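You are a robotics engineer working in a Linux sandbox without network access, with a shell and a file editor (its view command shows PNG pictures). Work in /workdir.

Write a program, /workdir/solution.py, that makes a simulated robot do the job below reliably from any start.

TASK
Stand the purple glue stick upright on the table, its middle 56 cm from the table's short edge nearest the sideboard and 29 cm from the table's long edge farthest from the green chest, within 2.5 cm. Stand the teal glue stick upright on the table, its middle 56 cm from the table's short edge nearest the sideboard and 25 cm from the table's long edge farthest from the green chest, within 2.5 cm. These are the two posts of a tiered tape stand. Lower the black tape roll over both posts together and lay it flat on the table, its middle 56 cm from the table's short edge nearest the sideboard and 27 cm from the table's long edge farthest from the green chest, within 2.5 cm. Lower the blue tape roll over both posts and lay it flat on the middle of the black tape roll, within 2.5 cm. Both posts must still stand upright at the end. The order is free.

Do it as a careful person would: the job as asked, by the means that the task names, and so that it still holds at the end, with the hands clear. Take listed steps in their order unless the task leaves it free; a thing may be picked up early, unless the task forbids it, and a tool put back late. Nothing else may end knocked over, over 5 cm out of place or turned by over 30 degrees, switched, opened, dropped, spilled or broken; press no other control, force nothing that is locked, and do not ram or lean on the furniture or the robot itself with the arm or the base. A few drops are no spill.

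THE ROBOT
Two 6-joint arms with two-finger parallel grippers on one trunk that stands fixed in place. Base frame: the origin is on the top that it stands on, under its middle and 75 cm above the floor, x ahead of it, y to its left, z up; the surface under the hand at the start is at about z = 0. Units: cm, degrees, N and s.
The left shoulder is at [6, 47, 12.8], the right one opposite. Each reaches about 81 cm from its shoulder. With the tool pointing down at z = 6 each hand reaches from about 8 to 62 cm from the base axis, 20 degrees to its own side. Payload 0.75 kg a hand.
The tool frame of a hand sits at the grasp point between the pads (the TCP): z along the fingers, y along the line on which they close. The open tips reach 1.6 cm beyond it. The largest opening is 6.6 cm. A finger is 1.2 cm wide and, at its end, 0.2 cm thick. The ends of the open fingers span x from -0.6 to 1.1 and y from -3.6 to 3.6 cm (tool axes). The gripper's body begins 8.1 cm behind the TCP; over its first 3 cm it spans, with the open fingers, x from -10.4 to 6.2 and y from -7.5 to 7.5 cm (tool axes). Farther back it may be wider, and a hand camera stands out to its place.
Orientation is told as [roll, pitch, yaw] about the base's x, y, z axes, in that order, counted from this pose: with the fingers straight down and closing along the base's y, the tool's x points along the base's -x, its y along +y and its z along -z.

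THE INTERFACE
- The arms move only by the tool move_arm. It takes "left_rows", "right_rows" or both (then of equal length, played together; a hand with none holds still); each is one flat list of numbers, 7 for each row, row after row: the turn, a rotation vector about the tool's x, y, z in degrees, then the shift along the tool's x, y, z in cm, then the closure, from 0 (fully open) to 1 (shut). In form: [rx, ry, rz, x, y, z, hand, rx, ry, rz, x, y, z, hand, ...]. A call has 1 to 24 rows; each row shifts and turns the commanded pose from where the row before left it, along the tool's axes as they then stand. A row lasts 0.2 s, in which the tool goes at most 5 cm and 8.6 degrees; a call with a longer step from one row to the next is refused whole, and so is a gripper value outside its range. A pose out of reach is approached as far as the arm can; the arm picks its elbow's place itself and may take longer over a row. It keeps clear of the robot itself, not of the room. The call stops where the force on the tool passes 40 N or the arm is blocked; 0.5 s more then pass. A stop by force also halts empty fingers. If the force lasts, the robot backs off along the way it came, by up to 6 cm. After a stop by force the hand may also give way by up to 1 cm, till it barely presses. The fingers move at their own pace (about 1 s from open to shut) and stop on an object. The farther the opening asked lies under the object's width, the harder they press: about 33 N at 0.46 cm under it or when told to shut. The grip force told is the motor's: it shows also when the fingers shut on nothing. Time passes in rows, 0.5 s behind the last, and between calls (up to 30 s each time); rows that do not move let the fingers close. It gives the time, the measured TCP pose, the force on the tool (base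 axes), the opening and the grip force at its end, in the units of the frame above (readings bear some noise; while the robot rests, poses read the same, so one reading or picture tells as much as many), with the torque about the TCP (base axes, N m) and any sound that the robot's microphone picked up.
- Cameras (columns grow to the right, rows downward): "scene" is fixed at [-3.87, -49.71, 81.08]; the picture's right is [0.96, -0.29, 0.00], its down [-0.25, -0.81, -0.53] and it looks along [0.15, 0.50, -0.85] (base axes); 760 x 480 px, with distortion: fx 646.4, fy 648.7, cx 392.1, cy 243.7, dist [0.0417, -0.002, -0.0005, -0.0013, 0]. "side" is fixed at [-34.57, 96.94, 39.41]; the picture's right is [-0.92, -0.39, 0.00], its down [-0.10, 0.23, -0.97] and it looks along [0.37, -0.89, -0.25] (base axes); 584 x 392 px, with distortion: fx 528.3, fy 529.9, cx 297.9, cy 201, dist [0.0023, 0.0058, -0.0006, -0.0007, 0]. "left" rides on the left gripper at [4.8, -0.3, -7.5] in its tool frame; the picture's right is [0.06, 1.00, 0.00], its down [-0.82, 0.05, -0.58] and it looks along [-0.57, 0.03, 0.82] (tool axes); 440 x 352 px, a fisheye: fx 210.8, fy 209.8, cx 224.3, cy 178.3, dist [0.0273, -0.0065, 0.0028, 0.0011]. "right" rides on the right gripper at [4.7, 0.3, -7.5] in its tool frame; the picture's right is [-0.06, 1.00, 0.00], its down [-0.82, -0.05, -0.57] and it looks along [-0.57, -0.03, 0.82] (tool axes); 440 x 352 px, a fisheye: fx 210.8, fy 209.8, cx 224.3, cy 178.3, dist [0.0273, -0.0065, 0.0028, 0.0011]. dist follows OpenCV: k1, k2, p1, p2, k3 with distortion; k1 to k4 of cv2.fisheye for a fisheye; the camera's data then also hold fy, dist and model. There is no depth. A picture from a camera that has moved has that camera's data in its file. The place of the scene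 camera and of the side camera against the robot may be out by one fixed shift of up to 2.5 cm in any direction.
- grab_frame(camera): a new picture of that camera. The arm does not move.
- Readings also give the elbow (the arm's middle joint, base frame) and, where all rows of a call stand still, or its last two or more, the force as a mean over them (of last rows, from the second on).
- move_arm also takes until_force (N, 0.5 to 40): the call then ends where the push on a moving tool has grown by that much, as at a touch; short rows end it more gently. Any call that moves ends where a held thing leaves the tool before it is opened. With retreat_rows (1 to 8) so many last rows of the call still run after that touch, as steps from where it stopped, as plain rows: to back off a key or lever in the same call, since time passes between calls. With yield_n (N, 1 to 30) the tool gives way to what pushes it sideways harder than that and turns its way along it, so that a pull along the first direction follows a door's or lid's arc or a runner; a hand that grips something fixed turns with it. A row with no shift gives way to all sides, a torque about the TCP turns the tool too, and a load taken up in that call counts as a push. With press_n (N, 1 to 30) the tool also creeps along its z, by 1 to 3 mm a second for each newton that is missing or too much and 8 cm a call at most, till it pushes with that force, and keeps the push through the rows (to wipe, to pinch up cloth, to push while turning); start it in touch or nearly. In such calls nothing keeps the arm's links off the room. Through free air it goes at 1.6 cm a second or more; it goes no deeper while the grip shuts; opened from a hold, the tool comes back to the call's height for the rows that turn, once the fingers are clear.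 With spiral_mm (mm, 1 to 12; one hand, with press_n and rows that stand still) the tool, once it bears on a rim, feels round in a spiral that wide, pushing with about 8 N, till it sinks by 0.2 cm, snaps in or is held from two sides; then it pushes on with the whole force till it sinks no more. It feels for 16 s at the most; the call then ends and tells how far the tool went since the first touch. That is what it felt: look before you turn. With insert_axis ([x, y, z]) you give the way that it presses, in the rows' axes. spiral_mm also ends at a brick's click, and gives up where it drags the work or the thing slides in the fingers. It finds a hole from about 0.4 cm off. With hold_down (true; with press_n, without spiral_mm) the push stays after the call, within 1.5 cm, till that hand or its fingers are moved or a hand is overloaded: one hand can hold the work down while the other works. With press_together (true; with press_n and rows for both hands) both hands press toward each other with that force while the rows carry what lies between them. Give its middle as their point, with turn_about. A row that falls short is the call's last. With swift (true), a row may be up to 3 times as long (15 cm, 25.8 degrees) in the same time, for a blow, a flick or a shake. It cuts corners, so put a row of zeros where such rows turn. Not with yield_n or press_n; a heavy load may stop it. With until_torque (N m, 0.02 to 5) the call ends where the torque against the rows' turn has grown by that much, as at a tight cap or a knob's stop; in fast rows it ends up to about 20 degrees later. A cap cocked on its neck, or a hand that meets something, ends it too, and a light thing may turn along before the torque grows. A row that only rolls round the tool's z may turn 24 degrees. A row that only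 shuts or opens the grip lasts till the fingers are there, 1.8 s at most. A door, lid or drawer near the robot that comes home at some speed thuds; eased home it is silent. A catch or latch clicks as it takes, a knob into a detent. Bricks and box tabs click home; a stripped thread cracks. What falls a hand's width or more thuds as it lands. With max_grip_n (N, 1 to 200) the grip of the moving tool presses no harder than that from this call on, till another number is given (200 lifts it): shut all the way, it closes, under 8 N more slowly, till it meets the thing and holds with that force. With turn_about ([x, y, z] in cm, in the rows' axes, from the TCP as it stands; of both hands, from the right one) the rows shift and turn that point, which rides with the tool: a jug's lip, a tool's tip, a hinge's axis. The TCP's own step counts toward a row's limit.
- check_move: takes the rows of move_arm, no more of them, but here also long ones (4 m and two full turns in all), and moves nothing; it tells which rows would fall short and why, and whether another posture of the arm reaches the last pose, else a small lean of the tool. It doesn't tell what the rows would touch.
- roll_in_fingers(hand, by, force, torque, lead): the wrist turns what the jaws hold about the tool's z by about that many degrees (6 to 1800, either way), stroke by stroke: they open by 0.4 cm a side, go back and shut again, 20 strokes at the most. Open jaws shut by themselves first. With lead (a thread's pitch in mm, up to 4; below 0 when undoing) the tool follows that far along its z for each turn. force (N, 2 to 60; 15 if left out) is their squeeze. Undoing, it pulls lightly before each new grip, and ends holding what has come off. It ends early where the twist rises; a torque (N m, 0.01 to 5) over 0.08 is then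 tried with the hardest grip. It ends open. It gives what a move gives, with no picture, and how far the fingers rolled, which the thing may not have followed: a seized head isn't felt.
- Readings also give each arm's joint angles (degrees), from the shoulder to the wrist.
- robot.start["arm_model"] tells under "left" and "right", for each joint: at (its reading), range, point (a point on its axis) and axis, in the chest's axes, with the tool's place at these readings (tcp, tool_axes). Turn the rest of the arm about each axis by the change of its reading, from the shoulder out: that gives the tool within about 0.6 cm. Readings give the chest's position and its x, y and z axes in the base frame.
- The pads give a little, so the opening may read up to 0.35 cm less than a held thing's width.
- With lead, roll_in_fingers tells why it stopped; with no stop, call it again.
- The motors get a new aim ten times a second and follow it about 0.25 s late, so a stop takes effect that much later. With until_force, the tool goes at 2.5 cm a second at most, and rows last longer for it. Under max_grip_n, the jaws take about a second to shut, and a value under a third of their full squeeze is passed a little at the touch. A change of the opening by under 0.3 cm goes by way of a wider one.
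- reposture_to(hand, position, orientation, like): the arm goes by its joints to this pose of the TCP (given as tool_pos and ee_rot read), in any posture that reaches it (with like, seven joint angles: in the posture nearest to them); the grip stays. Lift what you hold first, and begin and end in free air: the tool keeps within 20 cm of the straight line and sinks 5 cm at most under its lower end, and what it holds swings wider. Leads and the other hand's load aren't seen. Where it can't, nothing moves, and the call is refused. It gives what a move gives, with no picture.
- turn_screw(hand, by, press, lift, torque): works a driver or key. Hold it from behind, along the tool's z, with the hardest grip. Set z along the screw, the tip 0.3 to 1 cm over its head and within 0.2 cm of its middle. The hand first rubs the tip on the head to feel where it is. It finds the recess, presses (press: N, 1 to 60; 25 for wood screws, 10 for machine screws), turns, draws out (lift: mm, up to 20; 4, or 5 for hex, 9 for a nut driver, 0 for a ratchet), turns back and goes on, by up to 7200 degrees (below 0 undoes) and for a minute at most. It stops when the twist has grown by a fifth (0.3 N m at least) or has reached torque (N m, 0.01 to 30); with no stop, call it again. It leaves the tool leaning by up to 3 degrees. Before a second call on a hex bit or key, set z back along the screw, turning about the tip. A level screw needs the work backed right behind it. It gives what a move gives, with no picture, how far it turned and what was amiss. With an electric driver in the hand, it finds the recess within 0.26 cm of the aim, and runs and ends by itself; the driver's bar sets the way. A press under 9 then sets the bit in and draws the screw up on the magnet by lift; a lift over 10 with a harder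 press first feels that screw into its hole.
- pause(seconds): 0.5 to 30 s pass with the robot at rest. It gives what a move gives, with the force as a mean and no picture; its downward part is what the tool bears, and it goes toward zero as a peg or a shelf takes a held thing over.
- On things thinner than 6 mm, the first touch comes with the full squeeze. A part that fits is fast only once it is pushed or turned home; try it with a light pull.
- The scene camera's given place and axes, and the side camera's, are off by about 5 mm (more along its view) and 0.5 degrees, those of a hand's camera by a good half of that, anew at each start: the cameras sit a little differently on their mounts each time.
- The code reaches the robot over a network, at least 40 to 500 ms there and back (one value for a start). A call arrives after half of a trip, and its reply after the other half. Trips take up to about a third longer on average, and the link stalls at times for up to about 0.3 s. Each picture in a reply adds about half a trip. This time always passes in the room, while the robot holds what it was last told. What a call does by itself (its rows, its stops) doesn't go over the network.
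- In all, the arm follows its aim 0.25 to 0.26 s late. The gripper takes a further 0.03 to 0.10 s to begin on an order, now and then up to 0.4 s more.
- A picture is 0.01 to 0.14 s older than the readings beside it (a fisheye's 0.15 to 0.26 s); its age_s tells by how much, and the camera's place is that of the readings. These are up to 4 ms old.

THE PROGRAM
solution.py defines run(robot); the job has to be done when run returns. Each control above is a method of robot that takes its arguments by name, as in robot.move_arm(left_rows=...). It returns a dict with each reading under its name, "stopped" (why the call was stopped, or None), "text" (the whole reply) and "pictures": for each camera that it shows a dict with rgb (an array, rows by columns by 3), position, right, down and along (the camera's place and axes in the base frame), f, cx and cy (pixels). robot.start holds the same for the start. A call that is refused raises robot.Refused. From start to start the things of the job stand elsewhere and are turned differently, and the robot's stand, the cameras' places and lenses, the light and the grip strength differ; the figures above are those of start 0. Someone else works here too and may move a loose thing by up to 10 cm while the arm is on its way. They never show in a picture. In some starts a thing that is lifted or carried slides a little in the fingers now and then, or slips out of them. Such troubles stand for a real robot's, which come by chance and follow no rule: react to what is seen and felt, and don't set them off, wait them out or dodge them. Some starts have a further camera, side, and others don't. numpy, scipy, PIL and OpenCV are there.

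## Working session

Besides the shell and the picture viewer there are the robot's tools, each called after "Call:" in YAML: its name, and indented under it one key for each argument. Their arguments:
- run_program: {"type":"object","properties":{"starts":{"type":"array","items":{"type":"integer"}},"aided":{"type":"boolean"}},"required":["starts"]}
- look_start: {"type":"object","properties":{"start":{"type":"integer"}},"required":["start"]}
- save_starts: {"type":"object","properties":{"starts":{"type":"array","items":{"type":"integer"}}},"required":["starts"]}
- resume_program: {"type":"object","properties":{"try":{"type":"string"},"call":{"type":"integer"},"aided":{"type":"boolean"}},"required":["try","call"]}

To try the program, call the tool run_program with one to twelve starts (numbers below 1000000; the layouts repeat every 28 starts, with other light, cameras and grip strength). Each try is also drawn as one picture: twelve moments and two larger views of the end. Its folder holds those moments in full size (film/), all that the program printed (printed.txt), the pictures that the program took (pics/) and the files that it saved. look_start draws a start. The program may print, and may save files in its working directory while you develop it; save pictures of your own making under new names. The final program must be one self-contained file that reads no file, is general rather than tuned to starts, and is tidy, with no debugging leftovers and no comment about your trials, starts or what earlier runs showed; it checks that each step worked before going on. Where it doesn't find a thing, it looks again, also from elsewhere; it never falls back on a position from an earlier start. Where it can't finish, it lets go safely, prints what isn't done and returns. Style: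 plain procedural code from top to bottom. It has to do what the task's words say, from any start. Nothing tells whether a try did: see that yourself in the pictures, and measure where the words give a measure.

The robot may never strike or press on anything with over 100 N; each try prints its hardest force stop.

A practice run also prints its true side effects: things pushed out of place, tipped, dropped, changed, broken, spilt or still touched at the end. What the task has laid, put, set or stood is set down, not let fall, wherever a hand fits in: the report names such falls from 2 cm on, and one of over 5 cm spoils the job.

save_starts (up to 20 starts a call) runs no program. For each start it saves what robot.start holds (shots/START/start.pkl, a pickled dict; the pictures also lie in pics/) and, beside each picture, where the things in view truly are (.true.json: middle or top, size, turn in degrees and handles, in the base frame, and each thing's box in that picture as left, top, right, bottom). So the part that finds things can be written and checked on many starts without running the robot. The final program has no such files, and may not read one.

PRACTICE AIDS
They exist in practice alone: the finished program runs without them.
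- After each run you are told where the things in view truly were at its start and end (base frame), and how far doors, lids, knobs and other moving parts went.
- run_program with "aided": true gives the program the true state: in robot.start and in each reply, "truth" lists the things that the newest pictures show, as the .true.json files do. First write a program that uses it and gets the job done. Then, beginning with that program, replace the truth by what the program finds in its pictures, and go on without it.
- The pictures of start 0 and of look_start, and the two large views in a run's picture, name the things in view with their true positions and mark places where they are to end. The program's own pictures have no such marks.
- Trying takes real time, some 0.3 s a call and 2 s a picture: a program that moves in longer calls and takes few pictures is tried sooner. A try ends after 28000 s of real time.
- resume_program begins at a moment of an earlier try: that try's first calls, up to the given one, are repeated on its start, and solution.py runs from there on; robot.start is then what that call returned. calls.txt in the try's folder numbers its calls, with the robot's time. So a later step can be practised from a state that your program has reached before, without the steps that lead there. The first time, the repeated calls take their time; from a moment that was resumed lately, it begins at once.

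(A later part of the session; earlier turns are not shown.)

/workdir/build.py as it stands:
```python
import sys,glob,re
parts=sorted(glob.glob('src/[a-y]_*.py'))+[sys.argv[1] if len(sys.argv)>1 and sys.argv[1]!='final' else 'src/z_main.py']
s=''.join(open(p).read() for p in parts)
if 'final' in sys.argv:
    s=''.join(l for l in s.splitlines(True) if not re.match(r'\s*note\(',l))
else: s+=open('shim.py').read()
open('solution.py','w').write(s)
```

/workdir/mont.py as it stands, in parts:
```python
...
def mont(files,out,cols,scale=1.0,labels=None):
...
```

```bash
cd /workdir && ls runs/018_start208/ runs/018_start208/film && ls runs/018_start208/pics | wc -l && ls runs/018_start208/pics | grep scene.png | head -80 | tr '\n' ' '; cat mont.py; cat ev.sh
```

```text
runs/018_start208/:
calls.txt
film
film.png
pics
printed.txt
solution.py

runs/018_start208/film:
00_0s.png
01_45s.png
02_141s.png
03_336s.png
04_550s.png
05_753s.png
06_908s.png
07_1088s.png
08_1200s.png
09_1348s.png
10_1432s.png
11_1492s.png
526
000_scene.png 002_scene.png 009_scene.png 015_scene.png 020_scene.png 025_scene.png 038_scene.png 044_scene.png 054_scene.png 1045_scene.png 1050_scene.png 1099_scene.png 1104_scene.png 1152_scene.png 1157_scene.png 183_scene.png 188_scene.png 357_scene.png 362_scene.png 705_scene.png 710_scene.png 765_scene.png 770_scene.png 819_scene.png 824_scene.png 879_scene.png 884_scene.png 932_scene.png 937_scene.png 992_scene.png 997_scene.png import sys,cv2,numpy as np
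def mont(files,out,cols,scale=1.0,labels=None):
    ims=[cv2.imread(f) if isinstance(f,str) else f for f in files]
    h=max(i.shape[0] for i in ims);w=max(i.shape[1] for i in ims)
    rows=(len(ims)+cols-1)//cols
    M=np.zeros((rows*h,cols*w,3),np.uint8)
    for k,i in enumerate(ims):
        i=np.ascontiguousarray(i).copy()
        cv2.putText(i,str(labels[k]) if labels else str(k),(5,22),0,0.7,(0,255,255),2)
        M[k//cols*h:k//cols*h+i.shape[0],k%cols*w:k%cols*w+i.shape[1]]=i
    if scale!=1: M=cv2.resize(M,None,fx=scale,fy=scale,interpolation=cv2.INTER_AREA if scale<1 else cv2.INTER_CUBIC)
    cv2.imwrite(out,M)
if __name__=='__main__':
    for b in range(0,28,9):
        r=list(range(b,b+9))
        mont([f'shots/{s}/pics/000_scene.png' for s in r],f'tmp/scene_{b}.png',3,0.85,r)
#!/bin/bash
# key events of a run
for d in "$@"; do echo "## $d"; grep -v "creep\|settle\|look \|guess\|refined\|calibrate\|mount\|corner" runs/$d/notes.txt | grep -B${B:-2} -A${A:-0} "TROUBLE\|SOUND\|Traceback" | sed -e 's/| time_s.*//' -e 's/  */ /g' | cut -c1-190; done
```

```bash
cd /workdir && python3 -c "
from mont import mont
d='runs/018_start208/pics/'
n=['000','054','183','357','705','765']
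mont([d+k+'_scene.png' for k in n],'tmp/a.png',2,0.95,n)"
```

```text
(no output)
```

View /workdir/tmp/a.png

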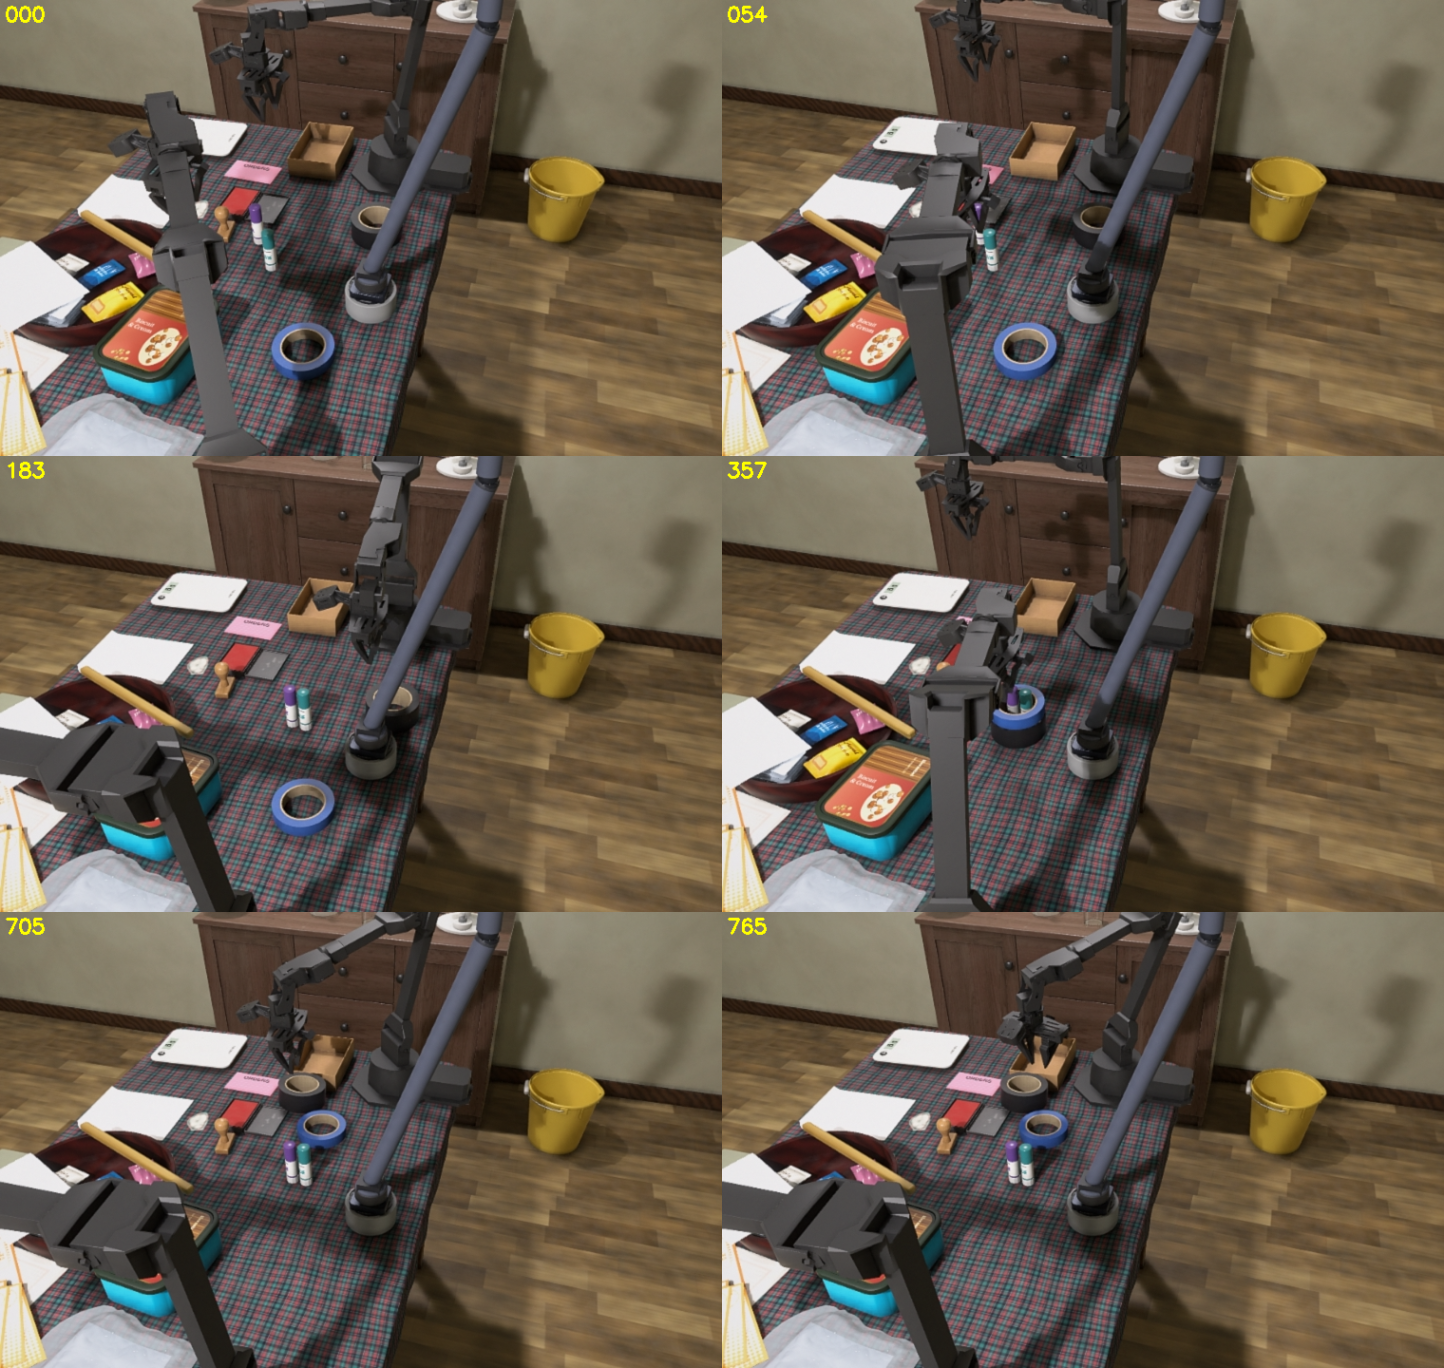

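```bash
cd /workdir && python3 build.py && python3 -c "
from mont import mont
import glob
d='runs/018_start208/pics/'
f=sorted(x for x in glob.glob(d+'*.png') if 345<=int(x.split('/')[-1].split('_')[0])<=412 and 'scene' not in x)
print([x.split('/')[-1] for x in f])
mont(f,'tmp/a.png',4,0.9,[x.split('/')[-1][:-4] for x in f])"
```

```text
['346_left.png', '355_left.png', '365_right.png', '368_right.png', '371_right.png', '374_right.png', '377_right.png', '381_right.png', '385_left.png', '388_left.png', '391_left.png', '394_left.png', '401_right.png', '407_right.png', '412_right.png']
```

View /workdir/tmp/a.png

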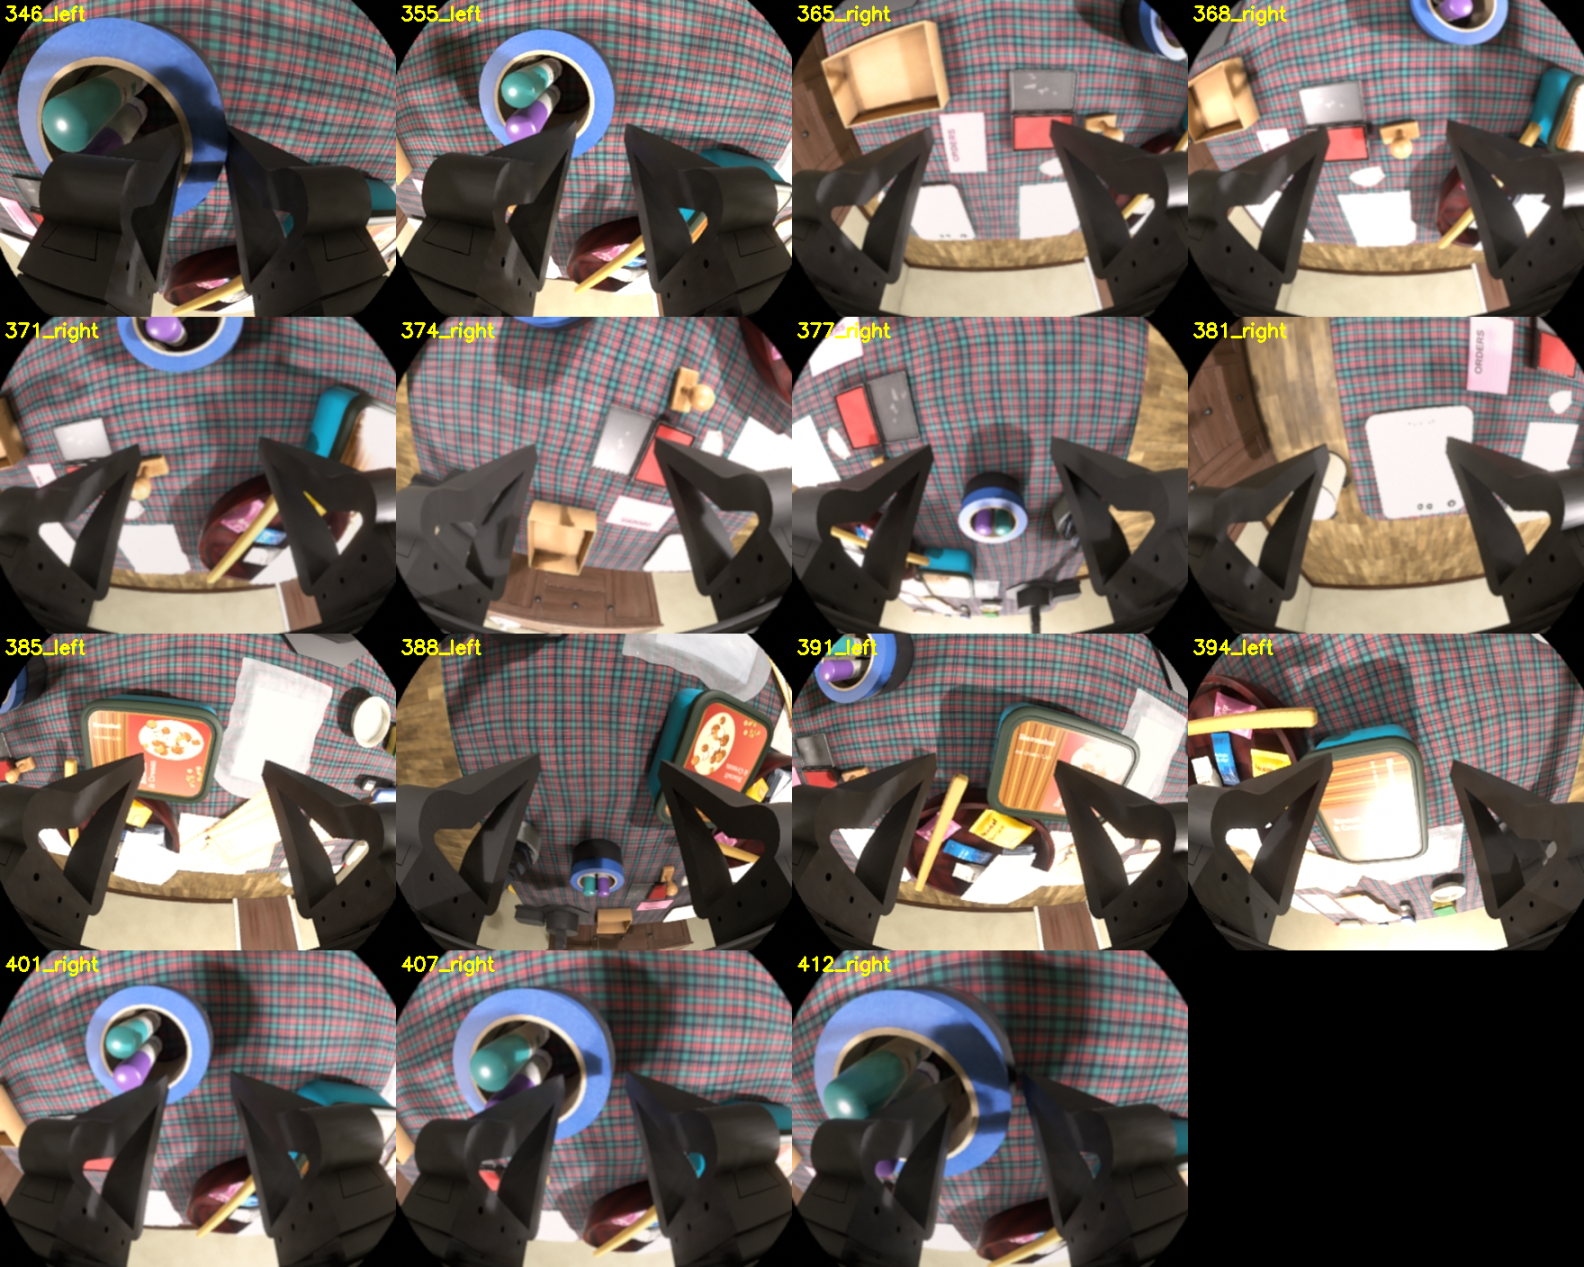

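Call:
run_program:
  starts: [208]
  aided: true

```text
start 208: the program ran to its end; ended at 441 s after 349 calls; force stops 0; side effects: none; picture: runs/019_start208/film.png
truly, at the start (base frame, cm): glue stick middle [28.8, -12.8, 4.9], turned 120.0 degrees; work table top [32.6, 14.2, 0.0], turned 90.0 degrees; glue stick middle [23.0, -5.4, 4.9], turned 176.0 degrees; duct tape middle [4.3, -21.9, 2.4], turned -131.0 degrees; masking tape middle [8.6, 15.1, 1.3], turned 147.0 degrees; wooden stick middle [48.8, 2.1, 7.0], turned 158.0 degrees; fruit bread pack middle [46.9, 2.7, 3.0], turned -135.0 degrees; rubber stamp middle [37.0, -13.0, 3.9], turned 100.0 degrees; cake pack middle [46.1, 14.7, 3.1], turned 150.0 degrees; tub lid middle [32.0, 21.8, 7.4], turned 83.0 degrees; ink pad middle [35.0, -24.0, 0.8], turned 90.0 degrees; index card middle [41.0, -38.0, 0.1], turned 178.0 degrees; ice cream tub middle [32.0, 21.8, 3.8], turned 83.0 degrees; wooden bowl middle [54.0, 9.8, 3.1], turned 90.0 degrees; wafer pack middle [54.8, 8.0, 2.0], turned 155.0 degrees; packing box middle [26.0, -49.0, 2.5], turned 92.0 degrees
truly, at the end (base frame, cm): glue stick middle [18.6, -6.5, 4.9], turned 121.0 degrees; work table top [32.6, 14.2, 0.0], turned 90.0 degrees; glue stick middle [15.8, -6.4, 4.9], turned 156.0 degrees; duct tape middle [17.2, -5.1, 2.4], turned -132.0 degrees; masking tape middle [17.3, -5.3, 6.1], turned 137.0 degrees; pressed-flat bag blank middle [50.4, 41.1, 1.2], its own corners [[60.0, 39.8, 1.7], [47.6, 50.3, 1.0], [40.9, 42.5, 0.5], [53.3, 31.9, 1.1]], 100% lying open; pressed-flat bag blank middle [52.6, 40.8, 1.5], its own corners [[61.8, 37.9, 1.9], [51.3, 50.4, 1.5], [43.5, 43.8, 0.9], [53.9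, 31.3, 1.4]], 100% lying open; top blank of the fanned pile middle [54.8, 42.6, 1.9], its own corners [[62.2, 37.6, 2.1], [53.7, 49.8, 1.9], [54.2, 51.8, 2.0], [63.4, 38.4, 2.2]], 52% lying open; pressed-flat bag blank middle [55.4, 40.9, 1.6], its own corners [[64.6, 38.1, 1.8], [54.0, 50.4, 1.6], [46.2, 43.7, 1.0], [56.8, 31.4, 1.3]], 100% lying open; index card middle [41.0, -38.0, 0.1], turned 178.0 degrees; plain paper slip middle [32.8, 41.6, 0.1], its own corners [[39.0, 34.8, 0.1], [41.1, 45.6, 0.1], [26.6, 48.4, 0.1], [24.5, 37.6, 0.1]], 100% lying open; clear plastic bag middle [31.7, 41.4, 0.8], its own corners [[38.5, 31.3, 0.0], [40.5, 50.2, 0.0], [19.9, 50.8, 0.2], [18.2, 34.5, 0.2]], 100% lying open; plain paper slip middle [31.7, 41.8, 0.1], its own corners [[38.2, 35.3, 0.1], [39.8, 46.2, 0.1], [25.1, 48.3, 0.1], [23.6, 37.4, 0.1]], 100% lying open; plain paper slip middle [30.6, 42.0, 0.0], its own corners [[37.5, 35.9, 0.0], [38.4, 46.8, 0.1], [23.7, 48.1, 0.0], [22.7, 37.2, 0.0]], 100% lying open; pressed-flat bag blank middle [60.3, 44.4, 0.5], its own corners [[67.6, 50.6, 0.3], [51.5, 48.3, 0.4], [53.0, 38.1, 0.4], [69.1, 40.4, 0.6]], 100% lying open; top bag of the finished pile middle [49.8, 64.2, 2.1], its own corners [[56.4, 57.5, 1.8], [53.2, 73.5, 2.2], [43.1, 71.5, 2.2], [46.3, 55.5, 1.7]], 100% lying open
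truly, parts that move: kitchen scale tare button slides from 0 (shut) to 2 (open) mm: -0 at the start, -0 to -0 on the way, -0 at the end
Looking again: the blue tape roll isn't where it was
The tape stand is built.
```

```bash
cd /workdir && cat t15.py dev.py replay.py shim.py build.py; cat runs/018_start208/pics/365_right.json; grep -a -A14 "survey 2" runs/019_start208/notes.txt | cut -c1-200 | head; grep -a "refined\|survey\|guess" runs/019_start208/notes.txt | tail -12 | cut -c1-200
```

```text
# replay the surveys of aided runs
import sys
from dev import *
exec(open('src/z_main.py').read())
VERB[0]=len(sys.argv)>2
L=loadrun(sys.argv[1]);K=L['keep']
for k,s in enumerate(K):
    if s['camera']!='scene': continue
    S=K[k:k+11]; S[0]['pose']=camera_pose(S[0]); T=named(s['truth'])
    state['poses']={}; out=[]; t0=time.time()
    for rep in range(2):
      for name in ("blue", "black", *STICKS):
        if name == "black" and rests_at("blue", 4.8):
            state["poses"][name] = frame(place_of("blue") * [1, 1, 0]); continue
        p=find(name,S)
        if p is None: out.append(name+' MISSING'); continue
        state['poses'][name]=p; mid=apply(p,THINGS[name]['height']/2*UP)
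        e=min((np.array(t['centre'])-mid for t in (T['sticks'] if name in STICKS else [T[name]])),key=np.linalg.norm)
        out.append(f"{name[:3]} {-e} t{tilt_of(p):.0f}")
      out.append('\n     ')
    print(k,*out,'done',is_done('blue'),round(time.time()-t0))
    for x in S: x.pop('colours',None)
import glob,pickle,numpy as np,cv2,json,time
np.set_printoptions(precision=2,suppress=True,linewidth=200)
from mont import mont
VERB=[True]
def note(*a):
    if VERB[0]: print(*a)
exec(''.join(open(p).read() for p in sorted(glob.glob('src/[a-y]_*.py'))))
def init(start):
    state.clear();state.update(reply=start); state["scene error"]=np.zeros(6)
    for h in HANDS: state[h]=read_arm(start,h)
    forget_calibration()
def draw(shot,name,pose,im=None,z=2):
    if im is None: im=cv2.resize(shot['rgb'][...,::-1].copy(),None,fx=z,fy=z,interpolation=cv2.INTER_CUBIC)
    for pts,n,c in contours(shot,name,pose):
        for u,v in project(shot,apply(pose,pts)): cv2.circle(im,(int(round((u+.5)*z-.5)),int(round((v+.5)*z-.5))),1,(0,255,255),-1) if u>-100 else 0
    return im
def named(things):
    T={}
    st=[t for t in things if t['name']=='glue stick']
    for t in things:
        if t['name']=='duct tape':T['black']=t
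        if t['name']=='masking tape':T['blue']=t
        if t['name']=='work table':T['table']=t
    T['sticks']=st
    return T
def loadrun(d):
    L=pickle.load(open(f'runs/{d}/log.pkl','rb'));init(L['start'])
    if L.get('cal'): state.update(L['cal'])
    return L
def overlay(shot,z=1):
    im=cv2.resize(shot['rgb'][...,::-1].copy(),None,fx=z,fy=z,interpolation=cv2.INTER_CUBIC)
    for n,P in shot.get('fits',[]):
        for pts,_,c in contours(shot,n,P):
            for u,v in project(shot,apply(P,pts)):
                u,v=int(round((u+.5)*z-.5)),int(round((v+.5)*z-.5))
                if 0<=u<im.shape[1] and 0<=v<im.shape[0]: im[v:v+1+(z>1),u:u+1+(z>1)]=(0,255,255)
    return im
# replay a logged run through the final build: memory, CPU time between calls
import sys,pickle,resource,time,gc
import numpy as np
L=pickle.load(open(f'runs/{sys.argv[1]}/log.pkl','rb')); calls=L['calls'][:int(sys.argv[2])]; start=L['start']; del L; gc.collect()
base=rss(); print('base',base)
import solution
class End(BaseException): pass
class R:
    Refused=KeyError
    def __init__(s): s.start=start; s.i=0; s.t=time.process_time()
    def __getattr__(s,n):
        def f(**k):
            dt=time.process_time()-s.t
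            if dt>1.5: print('call',s.i,n,'cpu',round(dt,1),'peak MB',resource.getrusage(0).ru_maxrss//1024,'now',rss())
            if s.i>=len(calls) or calls[s.i][0]!=n: print('end at',s.i); raise End
            s.i+=1; s.t=time.process_time(); return calls[s.i-1][2]
        return f
try: solution.run(R())
except End: pass
print('peak',resource.getrusage(0).ru_maxrss//1024)


# ======== dev shim
import pickle as _pk, time as _tm, traceback as _tb
_SEEN=set(); _LOG=[]; _NOTES=[]
def note(*a):
    _NOTES.append(f"[{len(_LOG)} t={state.get('reply',{}).get('time_s')}] "+' '.join(np.array2string(np.asarray(x),precision=2,suppress_small=True,max_line_width=200) if isinstance(x,(np.ndarray,np.floating,float)) else str(x) for x in a))
class _Rec:
    def __init__(s,r): s._r=r; s.start=r.start; s.Refused=r.Refused
    def __getattr__(s,n):
        f=getattr(s._r,n)
        def g(**k):
            o=f(**k); _LOG.append((n,k,o))
            if n=='grab_frame' and o.get('truth'):
                o['pictures'][k['camera']]['truth']=o['truth']
                T=[(t['name'][0],*t['centre'],t['tilt']) for t in o['truth'] if t['name'] in('glue stick','duct tape','masking tape')]
                T=[t for t in T if t not in _SEEN]; _SEEN.update(T)
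                if T: note('    truth',*T)
            if o.get('stopped'): note('STOPPED',o['stopped'],'|',o['text'][:300].replace('\n','; '))
            if 'sound' in o.get('text','') or 'heard' in o.get('text',''): note('SOUND',[l for l in o['text'].split('\n') if 'sound' in l or 'heard' in l])
            return o
        return g
_run=run
def run(robot):
    try: _run(_Rec(robot))
    except BaseException:
        note(_tb.format_exc()); print(_tb.format_exc()[-400:])
    finally:
        _pk.dump({'start':robot.start,'calls':_LOG,'keep':[{k:v for k,v in s.items() if k!='colours'} for s in state.get('keep',[])],'cal':{k:v for k,v in state.items() if k not in('robot','keep')}},open('log.pkl','wb')); open('notes.txt','w').write('\n'.join(_NOTES)+'\n')
import sys,glob,re
parts=sorted(glob.glob('src/[a-y]_*.py'))+[sys.argv[1] if len(sys.argv)>1 and sys.argv[1]!='final' else 'src/z_main.py']
s=''.join(open(p).read() for p in parts)
if 'final' in sys.argv:
    s=''.join(l for l in s.splitlines(True) if not re.match(r'\s*note\(',l))
else: s+=open('shim.py').read()
open('solution.py','w').write(s)
{"position": [23.48, -32.11, 29.41], "right": [0.0294, 0.9993, -0.0252], "down": [0.8021, -0.0085, 0.5971], "along": [0.5965, -0.0377, -0.8017], "f": 210.8, "cx": 224.3, "cy": 178.3, "fy": 209.8, "dist": [0.0273, -0.0065, 0.0028, 0.0011], "model": "fisheye", "age_s": 0.172}[317 t=390.8] survey 2
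[318 t=393.1]   travel [ 0.3  -0.08  0.37  0.1  -1.11  0.25] length 21.7 stretch 0.
[320 t=394.2] look 62 right 156 drift [ 0.09 -0.01  0.02 -0.11  0.16  0.02] at [ 28.33 -32.1   22.52]
[321 t=396.6]   travel [-0.45 -0.42 -0.55 -1.03  0.37  0.07] length 18.1 stretch 0.
[323 t=397.7] look 63 right 173 drift [ 0.05  0.01 -0.01  0.05  0.15 -0.01] at [ 27.53 -14.34  21.46]
[324 t=399.4]   travel [-0.12  0.19 -0.14 -0.42 -0.05 -0.03] length 10.35 stretch 0.67
[326 t=400.5] look 64 right 153 drift [-0.04 -0.04 -0.03  0.08  0.07 -0.07] at [26.79 -3.73 17.85]
[327 t=403.5]   travel [ 0.07  0.29  0.25  0.48 -0.26  0.12] length 14.29 stretch 0.
[329 t=404.6] look 65 right 178 drift [ 0.03  0.04 -0.02 -0.16  0.02  0.02] at [ 26.12 -17.68  19.23]
[330 t=410.1]   travel [-0.04 -0.26  0.09  0.12 -0.43 -0.45] length 11.93 stretch 0.
[51 t=65.4]   refined teal [23.12 -5.29  0.  ] [-0. -0.  1.] 0.73
[224 t=270.7] survey 1
[256 t=321.1]   refined blue [ 8.7  15.48  1.56] [ 0.72 -0.12  0.69] 0.07
[256 t=321.1]   guess blue 12 {'level': 0} [14.82 14.96  0.  ] 0.84
[256 t=321.1]   refined blue [15.19 15.5   0.  ] [0. 0. 1.] 0.76
[256 t=321.1]   refined black [17.32 -5.08  0.  ] [-0.  0.  1.] 0.75
[256 t=321.1]   refined purple [18.77 -6.4   0.  ] [0. 0. 1.] 0.73
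[256 t=321.1]   refined teal [15.93 -6.33  0.  ] [0. 0. 1.] 0.73
[317 t=390.8] survey 2
[349 t=441.1]   refined blue [17.44 -5.23  4.8 ] [-0.  0.  1.] 0.76
[349 t=441.1]   refined purple [18.82 -6.43  0.  ] [ 0. -0.  1.] 0.67
[349 t=441.1]   refined teal [15.96 -6.36  0.  ] [ 0. -0.  1.] 0.75
```

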